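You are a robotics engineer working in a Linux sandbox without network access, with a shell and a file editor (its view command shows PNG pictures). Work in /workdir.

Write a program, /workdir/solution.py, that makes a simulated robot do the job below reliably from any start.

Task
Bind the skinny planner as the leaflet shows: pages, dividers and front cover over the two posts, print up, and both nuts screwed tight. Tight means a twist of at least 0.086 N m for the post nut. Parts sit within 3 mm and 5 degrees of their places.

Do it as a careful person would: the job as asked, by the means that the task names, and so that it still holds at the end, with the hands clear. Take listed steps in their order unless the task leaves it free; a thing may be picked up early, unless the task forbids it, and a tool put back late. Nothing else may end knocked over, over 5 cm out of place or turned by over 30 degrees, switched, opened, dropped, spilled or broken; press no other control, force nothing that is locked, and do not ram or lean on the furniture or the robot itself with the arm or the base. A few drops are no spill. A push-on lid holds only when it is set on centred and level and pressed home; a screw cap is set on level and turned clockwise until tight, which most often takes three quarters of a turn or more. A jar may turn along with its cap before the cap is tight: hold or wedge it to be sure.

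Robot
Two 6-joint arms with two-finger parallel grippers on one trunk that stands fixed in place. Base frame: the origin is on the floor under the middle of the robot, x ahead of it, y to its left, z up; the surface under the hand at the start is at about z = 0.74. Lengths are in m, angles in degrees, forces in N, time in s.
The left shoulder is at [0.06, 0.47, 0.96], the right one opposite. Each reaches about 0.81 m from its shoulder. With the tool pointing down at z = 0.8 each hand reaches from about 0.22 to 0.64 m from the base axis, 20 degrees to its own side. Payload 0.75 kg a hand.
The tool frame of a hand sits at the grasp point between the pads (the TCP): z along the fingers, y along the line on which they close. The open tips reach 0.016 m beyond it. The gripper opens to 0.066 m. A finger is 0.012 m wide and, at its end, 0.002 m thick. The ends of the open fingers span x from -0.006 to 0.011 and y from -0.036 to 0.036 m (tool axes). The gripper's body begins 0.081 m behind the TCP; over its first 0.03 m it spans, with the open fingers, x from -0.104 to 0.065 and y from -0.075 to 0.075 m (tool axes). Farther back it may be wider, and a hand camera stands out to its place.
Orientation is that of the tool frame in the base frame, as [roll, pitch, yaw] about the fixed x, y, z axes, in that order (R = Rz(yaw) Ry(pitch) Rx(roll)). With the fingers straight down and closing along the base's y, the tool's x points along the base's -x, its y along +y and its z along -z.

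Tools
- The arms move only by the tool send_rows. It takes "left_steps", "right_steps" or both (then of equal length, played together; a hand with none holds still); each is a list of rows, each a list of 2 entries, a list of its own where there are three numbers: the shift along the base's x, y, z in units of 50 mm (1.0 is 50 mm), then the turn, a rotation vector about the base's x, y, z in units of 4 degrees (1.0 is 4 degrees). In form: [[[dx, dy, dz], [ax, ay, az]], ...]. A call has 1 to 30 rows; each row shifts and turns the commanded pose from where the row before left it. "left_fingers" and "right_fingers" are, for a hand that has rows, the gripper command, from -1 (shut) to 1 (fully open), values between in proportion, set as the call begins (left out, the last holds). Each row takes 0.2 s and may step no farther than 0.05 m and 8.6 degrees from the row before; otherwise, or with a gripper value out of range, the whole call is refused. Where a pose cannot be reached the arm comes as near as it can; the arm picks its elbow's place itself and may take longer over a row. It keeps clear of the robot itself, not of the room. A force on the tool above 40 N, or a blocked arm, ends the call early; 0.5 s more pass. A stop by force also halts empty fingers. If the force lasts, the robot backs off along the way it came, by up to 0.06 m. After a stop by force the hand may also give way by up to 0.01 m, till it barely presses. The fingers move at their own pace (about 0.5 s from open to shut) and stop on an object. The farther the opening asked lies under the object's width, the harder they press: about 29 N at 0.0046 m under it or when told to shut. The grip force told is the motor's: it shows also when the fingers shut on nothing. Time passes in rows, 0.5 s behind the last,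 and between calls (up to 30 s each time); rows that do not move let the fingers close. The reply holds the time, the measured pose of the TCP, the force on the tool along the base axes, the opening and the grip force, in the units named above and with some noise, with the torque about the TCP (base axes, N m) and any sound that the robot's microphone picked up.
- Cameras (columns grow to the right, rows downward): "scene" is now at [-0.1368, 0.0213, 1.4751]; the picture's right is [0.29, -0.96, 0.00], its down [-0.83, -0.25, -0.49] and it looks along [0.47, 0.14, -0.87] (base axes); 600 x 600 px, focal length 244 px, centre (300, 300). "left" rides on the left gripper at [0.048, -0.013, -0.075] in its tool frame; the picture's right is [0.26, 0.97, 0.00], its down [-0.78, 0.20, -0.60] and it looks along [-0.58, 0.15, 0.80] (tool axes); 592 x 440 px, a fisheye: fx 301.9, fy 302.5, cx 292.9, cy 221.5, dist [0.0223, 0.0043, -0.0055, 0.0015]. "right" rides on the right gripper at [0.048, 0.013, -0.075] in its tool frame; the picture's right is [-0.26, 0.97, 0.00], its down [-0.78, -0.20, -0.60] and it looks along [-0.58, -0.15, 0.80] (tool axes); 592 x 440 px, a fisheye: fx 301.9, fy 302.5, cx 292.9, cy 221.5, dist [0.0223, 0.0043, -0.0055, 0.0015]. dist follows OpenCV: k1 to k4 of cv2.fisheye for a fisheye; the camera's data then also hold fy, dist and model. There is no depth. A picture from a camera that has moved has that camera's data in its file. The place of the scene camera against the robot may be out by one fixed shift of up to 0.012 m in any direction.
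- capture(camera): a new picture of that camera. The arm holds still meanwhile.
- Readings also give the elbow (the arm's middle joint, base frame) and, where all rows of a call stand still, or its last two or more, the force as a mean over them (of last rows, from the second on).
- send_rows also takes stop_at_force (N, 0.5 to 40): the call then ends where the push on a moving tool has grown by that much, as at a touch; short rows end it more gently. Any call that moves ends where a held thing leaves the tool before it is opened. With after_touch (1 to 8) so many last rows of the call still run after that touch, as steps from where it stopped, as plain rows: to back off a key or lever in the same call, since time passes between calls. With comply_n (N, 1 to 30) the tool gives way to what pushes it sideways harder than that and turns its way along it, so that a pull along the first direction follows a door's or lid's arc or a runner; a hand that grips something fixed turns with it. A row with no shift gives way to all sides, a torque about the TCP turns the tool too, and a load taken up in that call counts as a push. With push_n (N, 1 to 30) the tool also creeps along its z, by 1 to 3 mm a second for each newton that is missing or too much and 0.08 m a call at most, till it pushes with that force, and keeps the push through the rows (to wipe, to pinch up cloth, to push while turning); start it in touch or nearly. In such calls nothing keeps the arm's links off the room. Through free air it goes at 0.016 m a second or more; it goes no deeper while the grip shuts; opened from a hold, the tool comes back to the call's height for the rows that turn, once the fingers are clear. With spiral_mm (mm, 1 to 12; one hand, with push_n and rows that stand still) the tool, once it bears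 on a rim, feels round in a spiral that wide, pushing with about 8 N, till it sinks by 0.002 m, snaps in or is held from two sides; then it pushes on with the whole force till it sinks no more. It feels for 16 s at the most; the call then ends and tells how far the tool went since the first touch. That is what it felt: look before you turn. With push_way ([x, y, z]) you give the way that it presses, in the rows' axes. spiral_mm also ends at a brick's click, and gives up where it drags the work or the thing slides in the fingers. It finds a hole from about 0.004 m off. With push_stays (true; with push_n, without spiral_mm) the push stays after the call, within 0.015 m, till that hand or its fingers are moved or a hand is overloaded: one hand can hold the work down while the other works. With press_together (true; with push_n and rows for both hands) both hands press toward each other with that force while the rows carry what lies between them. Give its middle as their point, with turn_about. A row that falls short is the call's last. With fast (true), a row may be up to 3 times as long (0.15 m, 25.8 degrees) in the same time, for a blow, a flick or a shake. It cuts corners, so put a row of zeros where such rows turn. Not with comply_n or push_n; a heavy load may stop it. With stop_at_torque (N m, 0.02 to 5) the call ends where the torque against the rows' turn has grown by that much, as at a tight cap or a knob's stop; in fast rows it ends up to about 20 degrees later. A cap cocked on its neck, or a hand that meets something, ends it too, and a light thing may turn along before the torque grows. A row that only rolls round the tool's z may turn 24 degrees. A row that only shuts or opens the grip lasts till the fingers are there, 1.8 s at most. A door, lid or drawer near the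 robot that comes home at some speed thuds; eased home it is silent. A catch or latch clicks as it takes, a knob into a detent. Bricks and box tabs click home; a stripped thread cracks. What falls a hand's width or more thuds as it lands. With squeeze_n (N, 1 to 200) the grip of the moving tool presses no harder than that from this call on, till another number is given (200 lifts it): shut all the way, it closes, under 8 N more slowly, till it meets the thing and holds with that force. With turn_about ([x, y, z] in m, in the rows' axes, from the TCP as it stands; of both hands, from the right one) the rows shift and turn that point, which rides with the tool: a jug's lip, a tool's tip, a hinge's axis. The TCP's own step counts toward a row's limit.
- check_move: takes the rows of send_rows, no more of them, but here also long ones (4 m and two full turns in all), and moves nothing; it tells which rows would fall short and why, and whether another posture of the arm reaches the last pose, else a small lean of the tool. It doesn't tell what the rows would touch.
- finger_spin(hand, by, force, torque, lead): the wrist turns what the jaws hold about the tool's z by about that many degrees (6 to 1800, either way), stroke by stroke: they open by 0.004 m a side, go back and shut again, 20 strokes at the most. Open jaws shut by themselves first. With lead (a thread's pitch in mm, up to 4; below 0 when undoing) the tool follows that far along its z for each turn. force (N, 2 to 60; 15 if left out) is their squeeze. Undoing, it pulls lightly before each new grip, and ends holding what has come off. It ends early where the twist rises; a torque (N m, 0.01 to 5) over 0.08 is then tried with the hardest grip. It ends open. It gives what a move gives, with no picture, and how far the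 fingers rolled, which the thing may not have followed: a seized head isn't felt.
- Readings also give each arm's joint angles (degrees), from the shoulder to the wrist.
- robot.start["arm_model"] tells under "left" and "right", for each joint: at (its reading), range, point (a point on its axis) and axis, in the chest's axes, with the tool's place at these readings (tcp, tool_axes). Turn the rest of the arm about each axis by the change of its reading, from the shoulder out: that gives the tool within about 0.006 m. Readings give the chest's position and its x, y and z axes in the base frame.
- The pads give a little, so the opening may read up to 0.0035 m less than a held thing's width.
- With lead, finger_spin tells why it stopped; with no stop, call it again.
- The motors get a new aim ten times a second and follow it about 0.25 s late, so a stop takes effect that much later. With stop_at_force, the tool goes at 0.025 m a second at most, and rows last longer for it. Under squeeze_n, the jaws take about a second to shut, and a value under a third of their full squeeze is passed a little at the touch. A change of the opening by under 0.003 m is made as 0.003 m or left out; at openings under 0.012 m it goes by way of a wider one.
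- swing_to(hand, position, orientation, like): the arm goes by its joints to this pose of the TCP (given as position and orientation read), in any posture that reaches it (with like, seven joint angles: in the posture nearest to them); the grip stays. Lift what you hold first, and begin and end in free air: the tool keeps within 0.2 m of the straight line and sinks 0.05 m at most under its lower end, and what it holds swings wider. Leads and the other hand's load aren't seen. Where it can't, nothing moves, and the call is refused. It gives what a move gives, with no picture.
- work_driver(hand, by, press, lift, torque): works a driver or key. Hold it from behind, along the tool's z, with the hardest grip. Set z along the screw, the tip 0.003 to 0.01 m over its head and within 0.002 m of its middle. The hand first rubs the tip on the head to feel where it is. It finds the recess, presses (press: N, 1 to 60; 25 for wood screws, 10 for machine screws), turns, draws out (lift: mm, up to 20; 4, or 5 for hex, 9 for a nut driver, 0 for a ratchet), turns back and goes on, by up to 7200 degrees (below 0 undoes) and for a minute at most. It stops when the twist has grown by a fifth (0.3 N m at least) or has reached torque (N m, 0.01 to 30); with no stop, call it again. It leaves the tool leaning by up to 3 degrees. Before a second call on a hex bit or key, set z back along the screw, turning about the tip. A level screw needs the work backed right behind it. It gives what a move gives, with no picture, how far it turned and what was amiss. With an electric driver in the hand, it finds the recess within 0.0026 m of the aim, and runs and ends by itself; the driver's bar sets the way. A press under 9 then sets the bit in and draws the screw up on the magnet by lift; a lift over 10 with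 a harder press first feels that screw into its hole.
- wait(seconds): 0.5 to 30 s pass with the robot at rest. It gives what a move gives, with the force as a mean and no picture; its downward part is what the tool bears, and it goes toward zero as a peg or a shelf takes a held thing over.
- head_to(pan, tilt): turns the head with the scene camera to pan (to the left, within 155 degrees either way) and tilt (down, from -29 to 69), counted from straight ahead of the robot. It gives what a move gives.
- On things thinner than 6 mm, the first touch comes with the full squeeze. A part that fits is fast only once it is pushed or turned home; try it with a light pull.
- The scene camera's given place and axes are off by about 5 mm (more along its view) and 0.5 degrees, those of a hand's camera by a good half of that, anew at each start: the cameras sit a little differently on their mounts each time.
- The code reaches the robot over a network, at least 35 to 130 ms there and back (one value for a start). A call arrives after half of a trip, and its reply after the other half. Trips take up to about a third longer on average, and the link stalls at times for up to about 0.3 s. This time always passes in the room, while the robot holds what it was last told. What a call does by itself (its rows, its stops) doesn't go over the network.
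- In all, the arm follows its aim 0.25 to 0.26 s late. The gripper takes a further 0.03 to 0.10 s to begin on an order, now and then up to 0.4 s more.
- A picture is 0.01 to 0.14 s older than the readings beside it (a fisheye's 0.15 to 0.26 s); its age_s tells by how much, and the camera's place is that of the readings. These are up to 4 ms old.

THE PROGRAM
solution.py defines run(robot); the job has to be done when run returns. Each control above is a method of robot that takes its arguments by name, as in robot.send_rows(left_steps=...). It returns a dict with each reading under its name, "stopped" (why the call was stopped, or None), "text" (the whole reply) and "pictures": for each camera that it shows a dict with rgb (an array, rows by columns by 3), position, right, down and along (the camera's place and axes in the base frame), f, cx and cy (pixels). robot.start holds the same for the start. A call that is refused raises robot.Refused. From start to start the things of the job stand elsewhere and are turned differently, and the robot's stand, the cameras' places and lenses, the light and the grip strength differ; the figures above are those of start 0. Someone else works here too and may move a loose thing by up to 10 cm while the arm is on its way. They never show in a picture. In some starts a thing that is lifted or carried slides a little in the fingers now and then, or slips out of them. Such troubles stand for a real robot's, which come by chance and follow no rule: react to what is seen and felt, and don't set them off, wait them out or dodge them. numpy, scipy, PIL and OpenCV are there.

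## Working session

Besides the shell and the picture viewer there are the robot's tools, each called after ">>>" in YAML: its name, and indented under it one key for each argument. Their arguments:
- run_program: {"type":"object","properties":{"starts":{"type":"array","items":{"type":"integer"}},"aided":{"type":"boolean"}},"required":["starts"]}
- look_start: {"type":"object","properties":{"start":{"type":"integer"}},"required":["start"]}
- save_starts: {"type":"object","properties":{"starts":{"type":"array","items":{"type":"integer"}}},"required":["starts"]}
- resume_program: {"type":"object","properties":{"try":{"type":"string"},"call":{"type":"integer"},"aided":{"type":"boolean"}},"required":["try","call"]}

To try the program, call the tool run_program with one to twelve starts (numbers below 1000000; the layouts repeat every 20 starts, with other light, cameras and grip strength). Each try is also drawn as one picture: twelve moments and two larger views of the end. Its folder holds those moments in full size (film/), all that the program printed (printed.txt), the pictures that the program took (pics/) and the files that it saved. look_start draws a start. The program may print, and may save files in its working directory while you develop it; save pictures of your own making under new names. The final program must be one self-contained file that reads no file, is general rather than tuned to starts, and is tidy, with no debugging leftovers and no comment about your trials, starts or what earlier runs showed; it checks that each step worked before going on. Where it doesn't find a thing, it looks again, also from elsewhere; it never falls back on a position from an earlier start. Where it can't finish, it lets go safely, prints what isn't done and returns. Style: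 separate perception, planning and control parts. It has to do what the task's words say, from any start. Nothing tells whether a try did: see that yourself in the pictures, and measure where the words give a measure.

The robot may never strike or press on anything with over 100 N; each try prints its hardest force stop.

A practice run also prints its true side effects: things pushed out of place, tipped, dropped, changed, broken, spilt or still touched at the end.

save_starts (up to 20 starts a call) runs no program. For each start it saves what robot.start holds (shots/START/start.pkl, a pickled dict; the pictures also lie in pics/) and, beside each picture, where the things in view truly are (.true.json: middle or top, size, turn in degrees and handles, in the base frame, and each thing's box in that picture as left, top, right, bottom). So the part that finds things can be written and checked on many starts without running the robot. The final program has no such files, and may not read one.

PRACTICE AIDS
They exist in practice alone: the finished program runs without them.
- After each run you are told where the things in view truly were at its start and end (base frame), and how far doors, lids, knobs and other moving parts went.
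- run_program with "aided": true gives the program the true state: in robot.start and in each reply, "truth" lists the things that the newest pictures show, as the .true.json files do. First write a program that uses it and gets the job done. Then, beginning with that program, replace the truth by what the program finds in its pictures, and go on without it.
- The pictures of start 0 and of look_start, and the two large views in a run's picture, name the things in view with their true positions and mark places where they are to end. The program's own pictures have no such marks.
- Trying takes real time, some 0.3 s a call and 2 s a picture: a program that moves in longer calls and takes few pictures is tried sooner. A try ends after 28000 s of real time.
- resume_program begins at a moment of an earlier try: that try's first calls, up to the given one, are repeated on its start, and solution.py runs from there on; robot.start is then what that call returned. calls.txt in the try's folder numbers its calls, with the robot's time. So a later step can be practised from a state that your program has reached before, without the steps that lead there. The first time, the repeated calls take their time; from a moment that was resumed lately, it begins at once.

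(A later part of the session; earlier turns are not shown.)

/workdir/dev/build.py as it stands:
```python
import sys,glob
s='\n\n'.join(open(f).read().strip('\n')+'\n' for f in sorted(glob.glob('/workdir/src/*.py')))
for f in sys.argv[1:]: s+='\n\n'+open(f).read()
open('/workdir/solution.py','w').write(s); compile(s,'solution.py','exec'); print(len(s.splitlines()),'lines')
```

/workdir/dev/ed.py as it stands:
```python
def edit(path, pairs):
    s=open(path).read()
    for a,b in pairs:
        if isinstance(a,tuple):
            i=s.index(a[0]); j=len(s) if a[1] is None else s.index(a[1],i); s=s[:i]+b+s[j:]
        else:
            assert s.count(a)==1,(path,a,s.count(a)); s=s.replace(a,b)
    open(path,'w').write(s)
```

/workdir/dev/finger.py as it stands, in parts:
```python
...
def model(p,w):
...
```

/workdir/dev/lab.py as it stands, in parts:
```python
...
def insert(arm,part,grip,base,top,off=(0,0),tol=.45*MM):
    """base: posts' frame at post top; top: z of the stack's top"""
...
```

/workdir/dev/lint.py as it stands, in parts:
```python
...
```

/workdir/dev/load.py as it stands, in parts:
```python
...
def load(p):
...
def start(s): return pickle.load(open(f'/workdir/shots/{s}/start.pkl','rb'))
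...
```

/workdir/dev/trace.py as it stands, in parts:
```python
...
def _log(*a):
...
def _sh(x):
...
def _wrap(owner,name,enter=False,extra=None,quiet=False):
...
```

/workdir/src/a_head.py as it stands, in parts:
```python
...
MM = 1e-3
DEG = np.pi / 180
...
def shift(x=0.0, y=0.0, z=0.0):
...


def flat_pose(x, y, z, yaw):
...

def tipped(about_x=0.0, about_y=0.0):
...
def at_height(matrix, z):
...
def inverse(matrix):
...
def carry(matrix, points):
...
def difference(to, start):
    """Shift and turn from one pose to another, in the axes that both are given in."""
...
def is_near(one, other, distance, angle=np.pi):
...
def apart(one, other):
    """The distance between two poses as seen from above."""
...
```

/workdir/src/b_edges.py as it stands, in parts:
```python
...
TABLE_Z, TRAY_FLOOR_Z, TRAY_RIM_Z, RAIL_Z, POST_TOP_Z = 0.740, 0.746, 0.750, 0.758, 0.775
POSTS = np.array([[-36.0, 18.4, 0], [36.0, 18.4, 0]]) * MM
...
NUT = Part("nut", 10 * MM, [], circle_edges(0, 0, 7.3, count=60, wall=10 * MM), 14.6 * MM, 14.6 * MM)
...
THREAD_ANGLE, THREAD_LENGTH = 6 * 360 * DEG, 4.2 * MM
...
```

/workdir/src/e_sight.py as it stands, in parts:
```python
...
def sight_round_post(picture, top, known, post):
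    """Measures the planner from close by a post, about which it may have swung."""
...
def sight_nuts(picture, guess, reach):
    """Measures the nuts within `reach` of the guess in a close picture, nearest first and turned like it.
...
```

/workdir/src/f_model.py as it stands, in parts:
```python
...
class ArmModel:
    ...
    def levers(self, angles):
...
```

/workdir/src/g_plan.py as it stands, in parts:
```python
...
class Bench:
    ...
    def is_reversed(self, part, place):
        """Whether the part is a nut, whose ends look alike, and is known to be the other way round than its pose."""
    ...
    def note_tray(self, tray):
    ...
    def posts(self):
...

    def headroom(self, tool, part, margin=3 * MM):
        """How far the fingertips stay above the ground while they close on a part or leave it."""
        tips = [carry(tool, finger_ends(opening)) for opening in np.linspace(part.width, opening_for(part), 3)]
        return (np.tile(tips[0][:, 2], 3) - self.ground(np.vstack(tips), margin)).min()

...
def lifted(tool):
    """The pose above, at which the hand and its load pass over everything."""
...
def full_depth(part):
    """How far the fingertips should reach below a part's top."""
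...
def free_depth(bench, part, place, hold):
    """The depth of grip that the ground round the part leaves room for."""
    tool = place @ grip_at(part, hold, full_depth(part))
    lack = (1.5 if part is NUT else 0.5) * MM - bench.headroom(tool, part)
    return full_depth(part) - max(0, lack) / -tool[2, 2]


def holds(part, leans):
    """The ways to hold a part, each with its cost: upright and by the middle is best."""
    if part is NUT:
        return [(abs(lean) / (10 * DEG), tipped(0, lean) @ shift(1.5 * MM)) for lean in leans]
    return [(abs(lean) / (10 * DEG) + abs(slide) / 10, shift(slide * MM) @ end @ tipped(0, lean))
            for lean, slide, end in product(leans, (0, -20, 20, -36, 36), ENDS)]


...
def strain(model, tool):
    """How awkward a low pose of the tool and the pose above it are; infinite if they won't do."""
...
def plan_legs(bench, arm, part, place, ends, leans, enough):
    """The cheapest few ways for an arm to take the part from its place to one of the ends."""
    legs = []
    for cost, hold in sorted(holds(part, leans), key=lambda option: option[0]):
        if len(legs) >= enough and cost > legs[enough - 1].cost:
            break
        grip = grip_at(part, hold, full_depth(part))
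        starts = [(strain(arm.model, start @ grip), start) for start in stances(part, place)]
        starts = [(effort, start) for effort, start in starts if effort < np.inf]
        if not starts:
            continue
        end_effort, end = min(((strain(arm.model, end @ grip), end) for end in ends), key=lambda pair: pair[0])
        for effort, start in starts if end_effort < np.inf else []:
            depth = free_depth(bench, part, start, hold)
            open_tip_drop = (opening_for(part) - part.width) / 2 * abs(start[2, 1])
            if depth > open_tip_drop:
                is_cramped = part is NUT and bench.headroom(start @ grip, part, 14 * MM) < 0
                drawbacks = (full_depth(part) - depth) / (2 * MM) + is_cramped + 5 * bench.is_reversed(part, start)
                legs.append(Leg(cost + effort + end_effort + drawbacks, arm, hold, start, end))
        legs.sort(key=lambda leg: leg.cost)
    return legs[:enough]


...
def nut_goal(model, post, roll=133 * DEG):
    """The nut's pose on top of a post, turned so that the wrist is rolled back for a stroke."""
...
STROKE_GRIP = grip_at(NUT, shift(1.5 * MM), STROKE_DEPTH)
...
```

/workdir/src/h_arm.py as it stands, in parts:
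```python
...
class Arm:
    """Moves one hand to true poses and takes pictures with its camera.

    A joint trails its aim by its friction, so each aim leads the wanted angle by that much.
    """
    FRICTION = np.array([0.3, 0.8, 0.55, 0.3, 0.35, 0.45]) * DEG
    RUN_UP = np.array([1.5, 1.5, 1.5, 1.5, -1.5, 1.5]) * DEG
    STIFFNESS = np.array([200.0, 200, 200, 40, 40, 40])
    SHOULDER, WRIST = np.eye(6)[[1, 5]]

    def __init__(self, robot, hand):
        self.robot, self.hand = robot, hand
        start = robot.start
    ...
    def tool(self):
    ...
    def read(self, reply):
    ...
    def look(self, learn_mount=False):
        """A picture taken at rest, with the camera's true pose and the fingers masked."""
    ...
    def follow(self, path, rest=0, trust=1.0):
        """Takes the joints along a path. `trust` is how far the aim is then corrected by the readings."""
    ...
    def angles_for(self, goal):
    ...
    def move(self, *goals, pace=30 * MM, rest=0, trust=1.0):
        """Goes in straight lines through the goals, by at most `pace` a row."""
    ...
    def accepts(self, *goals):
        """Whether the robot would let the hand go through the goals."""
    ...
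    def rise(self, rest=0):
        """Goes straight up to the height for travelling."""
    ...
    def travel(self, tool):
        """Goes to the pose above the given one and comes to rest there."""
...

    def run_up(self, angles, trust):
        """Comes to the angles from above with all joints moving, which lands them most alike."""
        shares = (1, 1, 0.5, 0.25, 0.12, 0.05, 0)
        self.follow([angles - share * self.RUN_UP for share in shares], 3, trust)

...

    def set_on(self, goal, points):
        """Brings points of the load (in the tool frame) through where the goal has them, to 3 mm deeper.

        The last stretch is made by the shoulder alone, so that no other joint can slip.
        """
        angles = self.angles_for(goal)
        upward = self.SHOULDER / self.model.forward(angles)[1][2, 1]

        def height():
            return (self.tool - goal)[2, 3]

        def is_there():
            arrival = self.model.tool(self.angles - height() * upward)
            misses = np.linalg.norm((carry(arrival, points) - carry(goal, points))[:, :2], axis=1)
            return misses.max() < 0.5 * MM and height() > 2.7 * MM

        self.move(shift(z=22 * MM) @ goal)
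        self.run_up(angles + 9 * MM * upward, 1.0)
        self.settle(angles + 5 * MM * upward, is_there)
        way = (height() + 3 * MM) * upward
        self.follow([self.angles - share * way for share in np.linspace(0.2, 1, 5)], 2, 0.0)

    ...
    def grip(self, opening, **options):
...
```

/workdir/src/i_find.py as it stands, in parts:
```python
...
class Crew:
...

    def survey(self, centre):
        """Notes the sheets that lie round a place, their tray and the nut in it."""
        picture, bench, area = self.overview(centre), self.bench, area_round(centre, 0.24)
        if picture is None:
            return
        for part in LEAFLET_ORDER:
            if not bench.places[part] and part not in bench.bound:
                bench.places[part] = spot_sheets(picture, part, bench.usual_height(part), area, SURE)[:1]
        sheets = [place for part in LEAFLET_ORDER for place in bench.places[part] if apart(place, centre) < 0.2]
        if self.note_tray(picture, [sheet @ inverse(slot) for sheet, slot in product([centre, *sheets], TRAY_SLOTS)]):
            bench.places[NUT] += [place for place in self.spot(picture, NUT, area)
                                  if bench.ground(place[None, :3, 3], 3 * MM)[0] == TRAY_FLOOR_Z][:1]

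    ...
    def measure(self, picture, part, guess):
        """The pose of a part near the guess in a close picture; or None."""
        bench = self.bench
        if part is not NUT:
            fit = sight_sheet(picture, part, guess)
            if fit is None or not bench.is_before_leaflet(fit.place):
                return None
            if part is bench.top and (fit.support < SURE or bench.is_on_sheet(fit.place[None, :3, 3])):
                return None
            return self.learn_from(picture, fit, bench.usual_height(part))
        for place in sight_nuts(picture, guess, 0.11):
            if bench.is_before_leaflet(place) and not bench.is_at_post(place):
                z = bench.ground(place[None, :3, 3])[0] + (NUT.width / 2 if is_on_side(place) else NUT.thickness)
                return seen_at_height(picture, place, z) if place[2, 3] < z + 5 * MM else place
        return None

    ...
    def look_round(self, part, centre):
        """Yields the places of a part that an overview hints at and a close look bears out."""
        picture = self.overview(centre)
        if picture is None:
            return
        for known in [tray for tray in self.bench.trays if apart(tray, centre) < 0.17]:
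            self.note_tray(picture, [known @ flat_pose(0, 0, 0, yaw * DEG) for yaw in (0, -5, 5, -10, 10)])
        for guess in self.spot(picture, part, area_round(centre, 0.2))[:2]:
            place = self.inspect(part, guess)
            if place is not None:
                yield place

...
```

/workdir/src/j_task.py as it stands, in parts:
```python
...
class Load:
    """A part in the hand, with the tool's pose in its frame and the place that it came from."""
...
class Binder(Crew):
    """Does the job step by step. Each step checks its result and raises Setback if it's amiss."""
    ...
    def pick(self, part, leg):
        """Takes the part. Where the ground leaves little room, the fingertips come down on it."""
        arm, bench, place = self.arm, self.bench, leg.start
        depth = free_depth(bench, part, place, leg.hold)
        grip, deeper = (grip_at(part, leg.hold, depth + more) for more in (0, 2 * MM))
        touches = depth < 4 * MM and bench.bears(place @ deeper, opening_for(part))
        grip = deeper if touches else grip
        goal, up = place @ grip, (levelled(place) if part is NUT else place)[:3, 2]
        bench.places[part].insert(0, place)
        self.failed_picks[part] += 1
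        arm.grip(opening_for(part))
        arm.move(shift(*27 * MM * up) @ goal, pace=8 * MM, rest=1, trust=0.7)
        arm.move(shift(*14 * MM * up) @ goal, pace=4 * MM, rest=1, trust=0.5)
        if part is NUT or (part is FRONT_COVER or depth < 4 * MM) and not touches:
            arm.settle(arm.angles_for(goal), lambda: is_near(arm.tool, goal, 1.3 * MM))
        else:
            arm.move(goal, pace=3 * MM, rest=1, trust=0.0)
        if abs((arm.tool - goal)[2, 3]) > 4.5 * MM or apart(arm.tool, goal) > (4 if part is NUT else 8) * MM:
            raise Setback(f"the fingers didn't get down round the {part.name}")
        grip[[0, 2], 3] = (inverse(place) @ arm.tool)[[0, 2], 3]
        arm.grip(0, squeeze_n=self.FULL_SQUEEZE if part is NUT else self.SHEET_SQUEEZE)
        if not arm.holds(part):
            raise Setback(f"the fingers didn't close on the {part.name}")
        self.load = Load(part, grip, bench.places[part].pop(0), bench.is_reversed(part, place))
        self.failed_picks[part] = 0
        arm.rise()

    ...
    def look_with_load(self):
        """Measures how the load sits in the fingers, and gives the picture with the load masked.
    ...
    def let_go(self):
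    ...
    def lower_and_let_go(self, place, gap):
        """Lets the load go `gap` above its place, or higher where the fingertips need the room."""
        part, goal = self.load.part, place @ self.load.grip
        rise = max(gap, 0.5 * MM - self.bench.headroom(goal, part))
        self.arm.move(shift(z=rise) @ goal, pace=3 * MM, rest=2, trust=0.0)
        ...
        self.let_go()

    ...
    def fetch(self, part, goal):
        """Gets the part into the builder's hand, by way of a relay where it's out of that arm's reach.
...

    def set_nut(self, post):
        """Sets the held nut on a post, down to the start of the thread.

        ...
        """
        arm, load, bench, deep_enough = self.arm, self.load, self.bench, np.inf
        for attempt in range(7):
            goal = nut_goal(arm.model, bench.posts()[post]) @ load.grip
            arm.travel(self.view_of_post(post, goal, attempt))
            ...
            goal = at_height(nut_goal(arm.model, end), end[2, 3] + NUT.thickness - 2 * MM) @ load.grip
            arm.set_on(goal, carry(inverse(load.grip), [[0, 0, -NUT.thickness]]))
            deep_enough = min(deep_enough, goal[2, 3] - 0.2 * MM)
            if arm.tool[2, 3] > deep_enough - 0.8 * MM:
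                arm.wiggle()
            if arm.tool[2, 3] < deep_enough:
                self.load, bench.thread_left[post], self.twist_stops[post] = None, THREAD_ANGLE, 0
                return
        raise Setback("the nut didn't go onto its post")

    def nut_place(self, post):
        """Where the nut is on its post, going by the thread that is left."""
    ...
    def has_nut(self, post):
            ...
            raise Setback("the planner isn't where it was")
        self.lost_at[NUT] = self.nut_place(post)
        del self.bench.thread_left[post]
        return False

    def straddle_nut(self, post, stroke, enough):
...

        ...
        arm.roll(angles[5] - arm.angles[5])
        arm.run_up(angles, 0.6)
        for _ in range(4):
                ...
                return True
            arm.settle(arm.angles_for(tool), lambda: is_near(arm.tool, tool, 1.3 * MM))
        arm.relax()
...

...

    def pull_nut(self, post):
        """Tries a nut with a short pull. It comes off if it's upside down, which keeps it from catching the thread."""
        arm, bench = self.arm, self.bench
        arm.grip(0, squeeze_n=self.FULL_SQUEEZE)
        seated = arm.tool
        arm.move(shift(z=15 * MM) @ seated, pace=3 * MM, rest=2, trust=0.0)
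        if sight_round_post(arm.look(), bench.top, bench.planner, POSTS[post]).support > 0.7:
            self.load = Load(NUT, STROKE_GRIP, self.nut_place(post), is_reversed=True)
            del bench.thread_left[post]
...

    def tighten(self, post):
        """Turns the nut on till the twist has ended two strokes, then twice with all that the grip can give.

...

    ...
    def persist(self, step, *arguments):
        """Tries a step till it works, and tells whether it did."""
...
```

View /workdir/m.png

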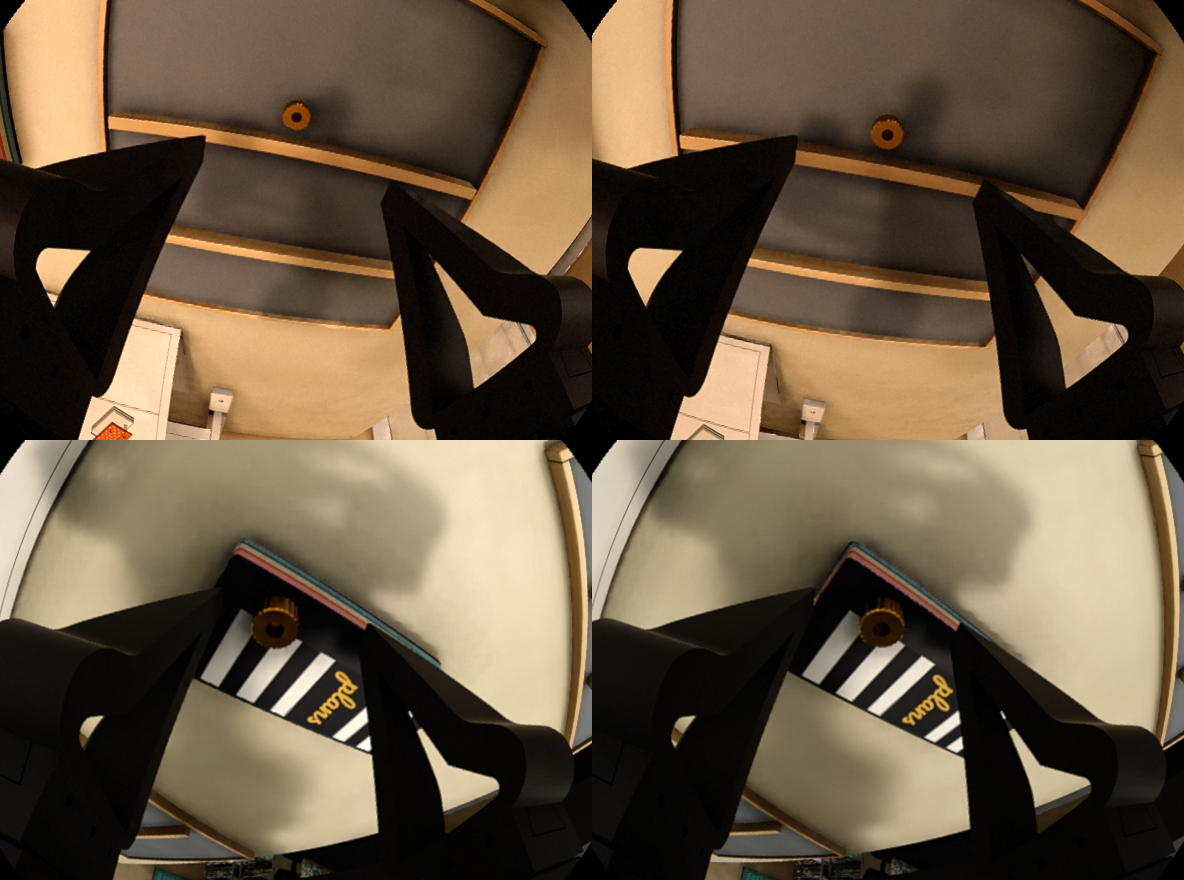

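```bash
cd /workdir && python - <<'E'
exec(open('dev/ed.py').read())
edit('src/h_arm.py',[
(("    def run_up(self, angles, trust):","    def set_on(self"),'''    def run_up(self, angles, way, trust):
        """Comes to the angles by a way of the joints; the same way lands them alike each time."""
        shares = (1, 1, 0.5, 0.25, 0.12, 0.05, 0)
        self.follow([angles - share * way for share in shares], 3, trust)

    def settle(self, angles, way, is_there):
        """Runs up to the angles till the hand is there, or till it seems to rest on something."""
        bias = self.bias
        for trust in [0.6] + [0.4] * 11:
            self.run_up(angles, way, trust)
            if self.model.levers(angles) @ (self.angles - angles + bias - self.bias) > 9 * MM:
                self.bias = bias
                return
            if is_there():
                return

    def descend(self, goal, above):
        """Settles at the goal from a pose above it, without swinging aside."""
        angles = self.angles_for(goal)
        self.settle(angles, angles - self.angles_for(above), lambda: is_near(self.tool, goal, 1.3 * MM))

'''),
("        self.run_up(angles + 9 * MM * upward, 1.0)\n        self.settle(angles + 5 * MM * upward, is_there)","        self.run_up(angles + 9 * MM * upward, self.RUN_UP, 1.0)\n        self.settle(angles + 5 * MM * upward, self.RUN_UP, is_there)"),
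("""    A joint trails its aim by its friction, so each aim leads the wanted angle by that much.
""","""    A joint trails its aim by its friction, so each aim leads the wanted angle by that much. The hand
    lands most exactly after a run-up in which all joints move, which brings it in at a slant.
"""),
])
edit('src/g_plan.py',[
("    def headroom(self, tool, part, margin=3 * MM):","    def headroom(self, tool, part, margin):"),
("bench.headroom(tool, part)\n","bench.headroom(tool, part, (1.5 if part is NUT else 3) * MM)\n"),
("""        return [(abs(lean) / (10 * DEG), tipped(0, lean) @ shift(1.5 * MM)) for lean in leans]
""","""        return [(abs(lean) / (10 * DEG) + (1.5 - slide) / 3, tipped(0, lean) @ shift(slide * MM))
                for lean, slide in product(leans, (1.5, -2))]
"""),
("""                is_cramped = part is NUT and bench.headroom(start @ grip, part, 14 * MM) < 0
                drawbacks = (full_depth(part) - depth) / (2 * MM) + is_cramped + 5 * bench.is_reversed(part, start)
""","""                close_calls = sum(bench.headroom(start @ grip, part, gap * MM) < 0 for gap in (3, 5, 9) if part is NUT)
                drawbacks = (full_depth(part) - depth) / (2 * MM) + close_calls + 5 * bench.is_reversed(part, start)
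"""),
])
edit('src/i_find.py',[
("    def survey(self, centre):",'''    def review_trays(self, picture, centre):
        """Measures the trays round a place anew: they may have slid, and each arm sees them a little differently."""
        for known in [tray for tray in self.bench.trays if apart(tray, centre) < 0.17]:
            self.note_tray(picture, [known @ flat_pose(0, 0, 0, yaw * DEG) for yaw in (0, -5, 5, -10, 10)])

    def survey(self, centre):'''),
("""        for known in [tray for tray in self.bench.trays if apart(tray, centre) < 0.17]:
            self.note_tray(picture, [known @ flat_pose(0, 0, 0, yaw * DEG) for yaw in (0, -5, 5, -10, 10)])
        for guess in""","""        self.review_trays(picture, centre)
        for guess in"""),
("        for place in sight_nuts(picture, guess, 0.11):","        self.review_trays(picture, guess)\n        for place in sight_nuts(picture, guess, 0.11):"),
])
edit('src/j_task.py',[
("            arm.settle(arm.angles_for(goal), lambda: is_near(arm.tool, goal, 1.3 * MM))\n","            arm.descend(goal, shift(*14 * MM * up) @ goal)\n"),
("""(4 if part is NUT else 8) * MM:
""","""(4 if part is NUT else 8) * MM:
            arm.rise()
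"""),
("self.bench.headroom(goal, part))","self.bench.headroom(goal, part, 3 * MM))"),
("        arm.run_up(angles, 0.6)","        arm.run_up(angles, arm.RUN_UP, 0.6)"),
("            arm.settle(arm.angles_for(tool), lambda","            arm.settle(arm.angles_for(tool), arm.RUN_UP, lambda"),
("    def set_nut(self, post):",'''    def comes_off(self, post):
        """Tells whether a short pull takes the held nut off its post. If the planner comes along, it's set back."""
        arm, bench, seated = self.arm, self.bench, self.arm.tool
        arm.move(shift(z=15 * MM) @ seated, pace=3 * MM, rest=2, trust=0.0)
        picture = arm.look()
        lying, hanging = (sight_round_post(picture, bench.top, planner, POSTS[post]).support
                          for planner in (bench.planner, arm.tool @ inverse(seated) @ bench.planner))
        if hanging > lying:
            arm.move(seated, pace=3 * MM, rest=1, trust=0.0)
        return hanging <= lying

    def set_nut(self, post):'''),
("""        for attempt in range(7):
            goal = nut_goal(""","""        bench.thread_left[post], self.twist_stops[post] = THREAD_ANGLE, 0
        for attempt in range(7):
            goal = nut_goal("""),
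("""            if arm.tool[2, 3] < deep_enough:
                self.load, bench.thread_left[post], self.twist_stops[post] = None, THREAD_ANGLE, 0
""","""            if arm.tool[2, 3] < deep_enough or not self.comes_off(post):
                self.load = None
"""),
(("    def pull_nut(self, post):","    def tighten"),'''    def pull_nut(self, post):
        """Takes a nut that turns without end if it comes off: it's upside down, which keeps it from catching."""
        self.arm.grip(0, squeeze_n=self.FULL_SQUEEZE)
        if self.comes_off(post):
            self.load = Load(NUT, STROKE_GRIP, self.nut_place(post), is_reversed=True)
            del self.bench.thread_left[post]

'''),
])
E
python dev/build.py && python dev/lint.py; cat dev/x13.py | head -70; grep -n "def straight_path" -A14 src/f_model.py
```

```text
2287 lines
undefined []
unused ['run']
attrs? []
long []
# rescue experiment: sheets let go beside the posts, one nut laid on its side
_CAP_T=3000; _CAP_S=10
_X={'lay':False,'done':set()}
_ts=Binder.thread_sheet
def _thread(b):
    part=b.load.part; k=LEAFLET_ORDER.index(part)
    R=np.random.default_rng(int(abs(b.robot.start['left_position'][0])*1e4)+int(b.robot.start['pictures']['scene']['rgb'][:50].sum()))
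    ks=R.permutation(6)[:2]; Y=R.choice([6,24,27,30,33,36],6); A=R.choice([0,0,4,-4],6); _X['nut']=R.random()<.6
    if part in _X['done'] or k not in ks: return _ts(b)
    _X['done'].add(part); y,yaw=Y[k],A[k]
    place=at_height(b.bench.planner@flat_pose(0,y*MM,0,yaw*DEG),POST_TOP_Z+part.thickness+9*MM)
    b.arm.travel(place@b.load.grip); b.look_with_load(); b.arm.move(place@b.load.grip,pace=5*MM,rest=2)
    b.arm.grip(FULL_OPENING); _log('MODE let go beside posts',y,yaw)
    raise Setback('dev drop')
Binder.thread_sheet=_thread
_wrap(Binder,'draw_planner_clear',True)
_cl=Binder.choose_leg
def _choose(b,part,place,goal,visited,m):
    if part is NUT and _X['lay']:
        spots=[place] if _X['lay']==1 else b.bench.relay_spots(NUT)[3:9]
        legs=[l for arm in b.arms if arm.model.landmarks for spot in spots for l in plan_legs(b.bench,arm,NUT,place,[e@shift(z=1.5*MM)@tipped(0,s*66*DEG) for e in stances(NUT,spot) for s in (1,-1)],(30*DEG,-30*DEG),3)]
        leg=next((l for l in sorted(legs,key=lambda l:l.cost) if b.is_allowed(NUT,l)),None)
        if leg is not None:
            leg.onward=replace(leg); _log('MODE lay',_sh(leg)); return leg
        _X['lay']=False
    return _cl(b,part,place,goal,visited,m)
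Binder.choose_leg=_choose
_pd=Binder.put_down
def _put(b,place):
    _pd(b,place)
    if _X['lay'] and tilt_of(place)>1: _X['lay']=False; b.lost_at[NUT]=levelled(b.bench.places[NUT].pop(0))
Binder.put_down=_put
_fn0=Binder.fit_nut
def _fit(b,post):
    if post==1 and post not in _X['done'] and _X['nut']: _X['done'].add(post); _X['lay']=1
    _fn0(b,post)
Binder.fit_nut=_fit
158:def straight_path(model, start, end, pace):
159-    """Joint angles that take the tool along a straight line, by at most `pace` or 7 degrees a step."""
160-    ends = [model.tool(angles)[:3, 3] for angles in (start, end)]
161-    count = int(max(np.linalg.norm(ends[1] - ends[0]) / pace, np.abs(end - start).max() / (7 * DEG))) + 1
162-    while True:
163-        path = []
164-        for share in np.arange(1, count + 1) / count:
165-            between = start + share * (end - start)
166-            goal = pose(model.tool(between)[:3, :3], ends[0] + share * (ends[1] - ends[0]))
167-            angles, reached = solve_angles(model.forward, goal, between)
168-            path.append(angles if reached and model.leeway(angles) > 0 else between)
169-        tools = [model.tool(angles) for angles in [start, *path]]
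170-        if count > 90 or all(np.linalg.norm(difference(b, a)[3:]) < 6.5 * DEG for a, b in zip(tools, tools[1:])):
171-            return path
172-        count += 1 + count // 5
```

```bash
cd /workdir && python - <<'E'
exec(open('dev/ed.py').read())
edit('src/j_task.py',[
("""        bench.thread_left[post], self.twist_stops[post] = THREAD_ANGLE, 0
        for attempt in range(7):
""","""        for attempt in range(7):
"""),
("""            arm.set_on(goal, carry(inverse(load.grip), [[0, 0, -NUT.thickness]]))
""","""            bench.thread_left[post], self.twist_stops[post] = THREAD_ANGLE, 0
            arm.set_on(goal, carry(inverse(load.grip), [[0, 0, -NUT.thickness]]))
"""),
("        self.lost_at[NUT] = self.nut_place(post)\n","        self.lost_at.setdefault(NUT, self.nut_place(post))\n"),
])
E
cat > dev/x15.py <<'E'
# nuts put down next to rails and fetched again; pull test after setting on; no tightening
_CAP_T=1700; _CAP_S=14
_X={'done':set(),'fake':None}
_wrap(Binder,'comes_off',True,_st)
_ru=Arm.run_up
def _run_up(A,angles,way,trust):
    _ru(A,angles,way,trust)
    if way is not A.RUN_UP: _X.setdefault('e',[]).append(np.round(difference(A.tool,A.model.tool(angles))[:3]*1e3,1))
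Arm.run_up=_run_up
_wrap(Arm,'descend',False,lambda A,*a:' '.join(map(str,_X.pop('e',[]))))
def _round(b,R):
    b.fetch(NUT,nut_goal(b.builder.model,b.bench.posts()[0]))
    for _ in range(200):
        tray=b.bench.trays[R.integers(len(b.bench.trays))]; rail=R.choice([-25,-25,55]); side=R.choice([-1,-1,1]); d=R.uniform(8,16)
        spot=at_height(tray@flat_pose((rail+side*(4.5+d))*MM,R.uniform(-100,100)*MM,0,0 if side<0 else np.pi),TRAY_FLOOR_Z+NUT.thickness)
        tool=spot@b.load.grip
        if strain(b.arm.model,tool)<3 and b.arm.accepts(lifted(b.arm.tool),lifted(tool),tool): break
    b.arm.travel(tool); b.look_with_load(); _log('MODE by rail',rail,side,'%.1f'%d,_sh(spot))
    b.arm.descend(shift(z=14*MM)@spot@b.load.grip,shift(z=28*MM)@spot@b.load.grip)
    b.arm.move(shift(z=1.5*MM)@spot@b.load.grip,pace=3*MM,rest=2,trust=0.); b.let_go()
    if R.random()<.5: b.lost_at[NUT]=spot
    else: b.bench.places[NUT].insert(0,shift(30*MM,40*MM)@spot)
_so=Arm.set_on
def _set_on(A,goal,points):
    f,_X['fake']=_X['fake'],None
    if f=='high': _log('MODE seems high'); _so(A,goal,points); goal[2,3]-=3*MM
    elif f=='aside': _log('MODE aside'); _so(A,shift(y=3.5*MM)@goal,points)
    else: _so(A,goal,points)
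Arm.set_on=_set_on
_fn0=Binder.fit_nut
def _fit(b,post):
    R=np.random.default_rng(int(abs(b.robot.start['left_position'][0])*1e4)+int(b.robot.start['pictures']['scene']['rgb'][:50].sum()))
    if post not in _X['done']:
        _X['done'].add(post)
        if post==0:
            for k in range(5): b.persist(lambda:_round(b,R))
        _X['fake']=('high','aside')[post]
    _fn0(b,post)
Binder.fit_nut=_fit
Binder.run_down=Binder.tighten=lambda *a:None
E
python dev/build.py dev/trace.py dev/x15.py
```

```text
2446 lines
```

>>> run_program:
  starts: [631,621,627,624,622,629,633,638]
  aided: true

```text
start 631: the program ran to its end; ended at 1216 s after 637 calls; force stops 0; side effects: none; picture: runs/029_start631/film.png
truly, at the start (base frame, m): back cover middle [0.309, 0.19, 0.757], turned 97.0 degrees; note page block middle [0.362, 0.445, 0.76], turned -87.0 degrees; teal tab divider middle [0.34, -0.215, 0.759], turned -95.0 degrees; week page block middle [0.367, 0.359, 0.76], turned -87.0 degrees; orange tab divider middle [0.355, -0.044, 0.759], turned -95.0 degrees; month page block middle [0.358, 0.531, 0.76], turned -87.0 degrees; striped front cover middle [0.342, -0.129, 0.759], turned -95.0 degrees; post nut middle [0.278, 0.339, 0.751], turned -152.0 degrees; post nut middle [0.237, -0.12, 0.751], turned 85.0 degrees; cover tray middle [0.327, -0.128, 0.749], turned -95.0 degrees; planner leaflet middle [0.645, 0.169, 0.873], turned -88.0 degrees; folded teal t-shirt middle [0.53, -0.455, 0.771], turned -89.0 degrees; folded teal t-shirt middle [0.54, -0.451, 0.75], turned -91.0 degrees; page tray middle [0.347, 0.444, 0.749], turned -87.0 degrees
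truly, at the end (base frame, m): back cover middle [0.325, 0.216, 0.757], turned 85.0 degrees; teal tab divider middle [0.32, 0.215, 0.749], turned 85.0 degrees; week page block middle [0.326, 0.215, 0.753], turned 85.0 degrees; orange tab divider middle [0.32, 0.216, 0.757], turned 85.0 degrees; month page block middle [0.326, 0.215, 0.761], turned 85.0 degrees; striped front cover middle [0.325, 0.215, 0.765], turned 85.0 degrees; post nut middle [0.359, 0.195, 0.776], turned -101.0 degrees; post nut middle [0.288, 0.2, 0.776], turned -28.0 degrees; page tray middle [0.347, 0.444, 0.749], turned -87.0 degrees; folded teal t-shirt middle [0.53, -0.455, 0.771], turned -89.0 degrees; folded teal t-shirt middle [0.54, -0.451, 0.75], turned -91.0 degrees; cover tray middle [0.327, -0.127, 0.749], turned -95.0 degrees
Setback: the fingers didn't get down round the nut.
The planner is bound and both nuts are tight.

start 621: the program ran to its end; ended at 1700 s after 1168 calls; force stops 0; side effects: none; picture: runs/029_start621/film.png
truly, at the start (base frame, m): back cover middle [0.439, 0.24, 0.757], turned 125.0 degrees; note page block middle [0.387, 0.571, 0.76], turned -97.0 degrees; teal tab divider middle [0.385, -0.123, 0.759], turned -87.0 degrees; week page block middle [0.377, 0.486, 0.76], turned -97.0 degrees; orange tab divider middle [0.376, 0.049, 0.759], turned -87.0 degrees; month page block middle [0.398, 0.657, 0.76], turned -97.0 degrees; striped front cover middle [0.375, -0.037, 0.759], turned -87.0 degrees; post nut middle [0.286, 0.523, 0.751], turned -22.0 degrees; post nut middle [0.287, -0.033, 0.751], turned 138.0 degrees; cover tray middle [0.36, -0.038, 0.749], turned -87.0 degrees; planner leaflet middle [0.686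, 0.274, 0.873], turned -82.0 degrees; page tray middle [0.372, 0.573, 0.749], turned -97.0 degrees
truly, at the end (base frame, m): back cover middle [0.435, 0.243, 0.757], turned 119.0 degrees; note page block middle [0.436, 0.242, 0.745], turned 119.0 degrees; teal tab divider middle [0.43, 0.239, 0.749], turned 119.0 degrees; week page block middle [0.435, 0.243, 0.753], turned 119.0 degrees; orange tab divider middle [0.43, 0.24, 0.757], turned 119.0 degrees; month page block middle [0.435, 0.242, 0.761], turned 119.0 degrees; striped front cover middle [0.435, 0.242, 0.765], turned 119.0 degrees; post nut middle [0.318, 0.553, 0.754], turned 75.0 degrees; post nut middle [0.475, 0.244, 0.776], turned 30.0 degrees; page tray middle [0.372, 0.584, 0.749], turned -97.0 degrees; folded teal t-shirt middle [0.58, -0.355, 0.771], turned -89.0 degrees; folded teal t-shirt middle [0.59, -0.351, 0.75], turned -91.0 degrees; cover tray middle [0.36, -0.038, 0.749], turned -87.0 degrees; planner leaflet middle [0.686, 0.274, 0.873], turned -82.0 degrees
Setback: the left arm fell short (stopped in row 5 (left hand): the held thing left the tool; the commanded pose is now the measured one).
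Setback: the fingers didn't get down round the nut.
Setback: the fingers didn't get down round the nut.
Setback: the left arm fell short (stopped in row 3 (left hand): the held thing left the tool; the commanded pose is now the measured one).
Setback: the nut can't be found or reached.
Setback: the nut can't be found or reached.
Setback: the nut can't be found or reached.
ABORTED by dev cap

start 627: the program ran to its end; ended at 1076 s after 564 calls; force stops 0; side effects: none; picture: runs/029_start627/film.png
truly, at the start (base frame, m): back cover middle [0.446, 0.244, 0.757], turned -100.0 degrees; note page block middle [0.41, 0.509, 0.76], turned -87.0 degrees; teal tab divider middle [0.385, -0.057, 0.759], turned -95.0 degrees; week page block middle [0.413, 0.424, 0.76], turned -87.0 degrees; orange tab divider middle [0.401, 0.114, 0.759], turned -95.0 degrees; month page block middle [0.406, 0.595, 0.76], turned -87.0 degrees; striped front cover middle [0.388, 0.029, 0.759], turned -95.0 degrees; post nut middle [0.313, 0.419, 0.751], turned 38.0 degrees; post nut middle [0.283, 0.039, 0.751], turned 85.0 degrees; cover tray middle [0.373, 0.031, 0.749], turned -95.0 degrees; page tray middle [0.395, 0.509, 0.749], turned -87.0 degrees; planner leaflet middle [0.657, 0.283, 0.873], turned -89.0 degrees
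truly, at the end (base frame, m): back cover middle [0.434, 0.253, 0.757], turned -91.0 degrees; teal tab divider middle [0.44, 0.253, 0.749], turned -90.0 degrees; orange tab divider middle [0.44, 0.253, 0.757], turned -90.0 degrees; month page block middle [0.434, 0.253, 0.761], turned -90.0 degrees; striped front cover middle [0.434, 0.253, 0.765], turned -90.0 degrees; post nut middle [0.398, 0.272, 0.776], turned -117.0 degrees; post nut middle [0.47, 0.27, 0.776], turned -25.0 degrees; page tray middle [0.395, 0.509, 0.749], turned -87.0 degrees; folded teal t-shirt middle [0.58, -0.355, 0.771], turned -89.0 degrees; folded teal t-shirt middle [0.59, -0.351, 0.75], turned -91.0 degrees; planner leaflet middle [0.657, 0.283, 0.873], turned -89.0 degrees; cover tray middle [0.373, 0.031, 0.749], turned -95.0 degrees
Setback: the left arm fell short (stopped in row 5 (left hand): the held thing left the tool; the commanded pose is now the measured one).
Setback: the front cover sits askew between the fingers.
Setback: the fingers didn't get down round the nut.
The planner is bound and both nuts are tight.

start 624: the program ran to its end; ended at 1253 s after 683 calls; force stops 0; side effects: none; picture: runs/029_start624/film.png
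truly, at the start (base frame, m): back cover middle [0.448, 0.162, 0.757], turned -100.0 degrees; note page block middle [0.397, 0.43, 0.76], turned -88.0 degrees; teal tab divider middle [0.399, -0.21, 0.759], turned -83.0 degrees; week page block middle [0.399, 0.344, 0.76], turned -88.0 degrees; orange tab divider middle [0.379, -0.039, 0.759], turned -83.0 degrees; month page block middle [0.394, 0.516, 0.76], turned -88.0 degrees; striped front cover middle [0.384, -0.125, 0.759], turned -83.0 degrees; post nut middle [0.282, 0.386, 0.751], turned 23.0 degrees; post nut middle [0.279, -0.137, 0.751], turned 97.0 degrees; cover tray middle [0.369, -0.127, 0.749], turned -83.0 degrees; folded teal t-shirt middle [0.58, -0.455, 0.771], turned -89.0 degrees; folded teal t-shirt middle [0.59, -0.451, 0.75], turned -91.0 degrees
truly, at the end (base frame, m): back cover middle [0.434, 0.169, 0.757], turned -102.0 degrees; note page block middle [0.434, 0.17, 0.745], turned -102.0 degrees; teal tab divider middle [0.44, 0.167, 0.749], turned -102.0 degrees; week page block middle [0.434, 0.17, 0.753], turned -102.0 degrees; orange tab divider middle [0.44, 0.167, 0.757], turned -102.0 degrees; month page block middle [0.435, 0.169, 0.761], turned -102.0 degrees; striped front cover middle [0.435, 0.168, 0.765], turned -102.0 degrees; post nut middle [0.403, 0.195, 0.776], turned -130.0 degrees; post nut middle [0.473, 0.179, 0.776], turned -17.0 degrees; page tray middle [0.382, 0.429, 0.749], turned -88.0 degrees; cover tray middle [0.369, -0.126, 0.749], turned -84.0 degrees; folded teal t-shirt middle [0.58, -0.455, 0.771], turned -89.0 degrees; folded teal t-shirt middle [0.59, -0.451, 0.75], turned -91.0 degrees
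Setback: the fingers didn't get down round the nut.
Setback: the fingers didn't get down round the nut.
Setback: the fingers didn't get down round the nut.
The planner is bound and both nuts are tight.

start 622: the program ran to its end; ended at 1279 s after 660 calls; force stops 0; side effects: none; picture: runs/029_start622/film.png
truly, at the start (base frame, m): back cover middle [0.419, 0.195, 0.757], turned -165.0 degrees; note page block middle [0.326, 0.487, 0.76], turned -88.0 degrees; teal tab divider middle [0.361, -0.145, 0.759], turned -93.0 degrees; week page block middle [0.329, 0.401, 0.76], turned -88.0 degrees; orange tab divider middle [0.371, 0.026, 0.759], turned -93.0 degrees; month page block middle [0.323, 0.573, 0.76], turned -88.0 degrees; striped front cover middle [0.36, -0.059, 0.759], turned -93.0 degrees; post nut middle [0.241, 0.453, 0.751], turned 52.0 degrees; post nut middle [0.255, -0.053, 0.751], turned 87.0 degrees; cover tray middle [0.345, -0.058, 0.749], turned -93.0 degrees; planner leaflet middle [0.634, 0.226, 0.873], turned -85.0 degrees; page tray middle [0.311, 0.486, 0.749], turned -88.0 degrees; folded teal t-shirt middle [0.53, -0.405, 0.771], turned -89.0 degrees; folded teal t-shirt middle [0.54, -0.401, 0.75], turned -91.0 degrees
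truly, at the end (base frame, m): back cover middle [0.412, 0.21, 0.757], turned -167.0 degrees; note page block middle [0.412, 0.209, 0.745], turned -167.0 degrees; teal tab divider middle [0.413, 0.205, 0.749], turned -167.0 degrees; week page block middle [0.411, 0.21, 0.753], turned -167.0 degrees; orange tab divider middle [0.413, 0.204, 0.757], turned -166.0 degrees; month page block middle [0.412, 0.209, 0.761], turned -166.0 degrees; striped front cover middle [0.412, 0.21, 0.765], turned -166.0 degrees; post nut middle [0.438, 0.179, 0.776], turned -44.0 degrees; post nut middle [0.422, 0.249, 0.776], turned -97.0 degrees; page tray middle [0.311, 0.486, 0.749], turned -88.0 degrees; folded teal t-shirt middle [0.53, -0.405, 0.771], turned -89.0 degrees; folded teal t-shirt middle [0.54, -0.401, 0.75], turned -91.0 degrees; cover tray middle [0.344, -0.054, 0.749], turned -94.0 degrees; planner leaflet middle [0.634, 0.226, 0.873], turned -85.0 degrees
Setback: the fingers didn't get down round the front cover.
The planner is bound and both nuts are tight.

start 629: the program ran to its end; ended at 1128 s after 664 calls; force stops 0; side effects: none; picture: runs/029_start629/film.png
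truly, at the start (base frame, m): back cover middle [0.38, 0.185, 0.757], turned -117.0 degrees; note page block middle [0.391, 0.454, 0.76], turned -90.0 degrees; teal tab divider middle [0.41, -0.107, 0.759], turned -90.0 degrees; week page block middle [0.391, 0.368, 0.76], turned -90.0 degrees; orange tab divider middle [0.411, 0.065, 0.759], turned -90.0 degrees; month page block middle [0.391, 0.54, 0.76], turned -90.0 degrees; striped front cover middle [0.405, -0.021, 0.759], turned -90.0 degrees; post nut middle [0.271, 0.42, 0.751], turned -90.0 degrees; post nut middle [0.3, -0.02, 0.751], turned 90.0 degrees; cover tray middle [0.39, -0.021, 0.749], turned -90.0 degrees; page tray middle [0.376, 0.454, 0.749], turned -90.0 degrees; planner leaflet middle [0.66, 0.222, 0.873], turned -85.0 degrees
truly, at the end (base frame, m): back cover middle [0.354, 0.194, 0.757], turned -123.0 degrees; note page block middle [0.355, 0.194, 0.745], turned -123.0 degrees; teal tab divider middle [0.358, 0.191, 0.749], turned -124.0 degrees; week page block middle [0.355, 0.193, 0.753], turned -124.0 degrees; orange tab divider middle [0.359, 0.191, 0.757], turned -124.0 degrees; month page block middle [0.355, 0.194, 0.761], turned -124.0 degrees; striped front cover middle [0.354, 0.194, 0.765], turned -124.0 degrees; post nut middle [0.334, 0.229, 0.776], turned -97.0 degrees; post nut middle [0.394, 0.189, 0.776], turned -18.0 degrees; page tray middle [0.376, 0.454, 0.749], turned -90.0 degrees; folded teal t-shirt middle [0.58, -0.405, 0.771], turned -89.0 degrees; folded teal t-shirt middle [0.59, -0.401, 0.75], turned -91.0 degrees; planner leaflet middle [0.66, 0.222, 0.873], turned -85.0 degrees
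Setback: the left arm fell short (stopped in row 4 (left hand): the held thing left the tool; the commanded pose is now the measured one).
Setback: the teal divider sits askew between the fingers.
Setback: the left arm fell short (stopped in row 8 (left hand): the held thing left the tool; the commanded pose is now the measured one).
Setback: the left arm fell short (stopped in row 5 (left hand): the held thing left the tool; the commanded pose is now the measured one).
The planner is bound and both nuts are tight.

start 633: the program ran to its end; ended at 1156 s after 661 calls; force stops 0; side effects: none; picture: runs/029_start633/film.png
truly, at the start (base frame, m): back cover middle [0.404, 0.14, 0.757], turned -134.0 degrees; note page block middle [0.417, 0.408, 0.76], turned -89.0 degrees; teal tab divider middle [0.408, -0.192, 0.759], turned -87.0 degrees; week page block middle [0.419, 0.322, 0.76], turned -89.0 degrees; orange tab divider middle [0.398, -0.021, 0.759], turned -87.0 degrees; month page block middle [0.415, 0.494, 0.76], turned -89.0 degrees; striped front cover middle [0.397, -0.107, 0.759], turned -87.0 degrees; post nut middle [0.317, 0.379, 0.751], turned -133.0 degrees; post nut middle [0.293, -0.113, 0.751], turned 93.0 degrees; cover tray middle [0.382, -0.108, 0.749], turned -87.0 degrees; folded teal t-shirt middle [0.58, -0.454, 0.771], turned -89.0 degrees; folded teal t-shirt middle [0.59, -0.45, 0.75], turned -91.0 degrees; planner leaflet middle [0.681, 0.171, 0.873], turned -89.0 degrees; page tray middle [0.402, 0.408, 0.749], turned -89.0 degrees
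truly, at the end (base frame, m): back cover middle [0.391, 0.168, 0.757], turned -139.0 degrees; note page block middle [0.392, 0.168, 0.745], turned -139.0 degrees; teal tab divider middle [0.394, 0.163, 0.749], turned -139.0 degrees; week page block middle [0.392, 0.168, 0.753], turned -139.0 degrees; orange tab divider middle [0.396, 0.164, 0.757], turned -139.0 degrees; month page block middle [0.391, 0.167, 0.761], turned -140.0 degrees; striped front cover middle [0.392, 0.168, 0.765], turned -139.0 degrees; post nut middle [0.382, 0.207, 0.776], turned 79.0 degrees; post nut middle [0.428, 0.153, 0.776], turned -20.0 degrees; page tray middle [0.401, 0.408, 0.749], turned -89.0 degrees; folded teal t-shirt middle [0.58, -0.454, 0.771], turned -89.0 degrees; cover tray middle [0.39, -0.11, 0.749], turned -86.0 degrees; folded teal t-shirt middle [0.59, -0.45, 0.75], turned -91.0 degrees
Setback: the fingers didn't close on the nut.
The planner is bound and both nuts are tight.

start 638: the program ran to its end; ended at 1126 s after 610 calls; force stops 0; side effects: none; picture: runs/029_start638/film.png
truly, at the start (base frame, m): back cover middle [0.358, 0.273, 0.757], turned 101.0 degrees; note page block middle [0.344, 0.522, 0.76], turned -95.0 degrees; teal tab divider middle [0.358, -0.051, 0.759], turned -83.0 degrees; week page block middle [0.336, 0.437, 0.76], turned -95.0 degrees; orange tab divider middle [0.339, 0.119, 0.759], turned -83.0 degrees; month page block middle [0.351, 0.608, 0.76], turned -95.0 degrees; striped front cover middle [0.343, 0.033, 0.759], turned -83.0 degrees; post nut middle [0.251, 0.413, 0.751], turned 177.0 degrees; post nut middle [0.248, 0.033, 0.751], turned -97.0 degrees; cover tray middle [0.328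, 0.032, 0.749], turned -83.0 degrees; page tray middle [0.329, 0.524, 0.749], turned -95.0 degrees; planner leaflet middle [0.636, 0.291, 0.873], turned -93.0 degrees
truly, at the end (base frame, m): back cover middle [0.338, 0.277, 0.757], turned 95.0 degrees; teal tab divider middle [0.334, 0.275, 0.749], turned 95.0 degrees; orange tab divider middle [0.333, 0.277, 0.757], turned 95.0 degrees; striped front cover middle [0.339, 0.276, 0.765], turned 95.0 degrees; post nut middle [0.304, 0.255, 0.776], turned 91.0 degrees; post nut middle [0.376, 0.261, 0.776], turned 146.0 degrees; page tray middle [0.331, 0.525, 0.749], turned -95.0 degrees; folded teal t-shirt middle [0.53, -0.355, 0.771], turned -89.0 degrees; folded teal t-shirt middle [0.54, -0.351, 0.75], turned -91.0 degrees; planner leaflet middle [0.636, 0.291, 0.873], turned -93.0 degrees; cover tray middle [0.328, 0.032, 0.749], turned -84.0 degrees
Setback: the fingers didn't get down round the teal divider.
Setback: the teal divider sits askew between the fingers.
Setback: the fingers didn't get down round the nut.
The planner is bound and both nuts are tight.
```

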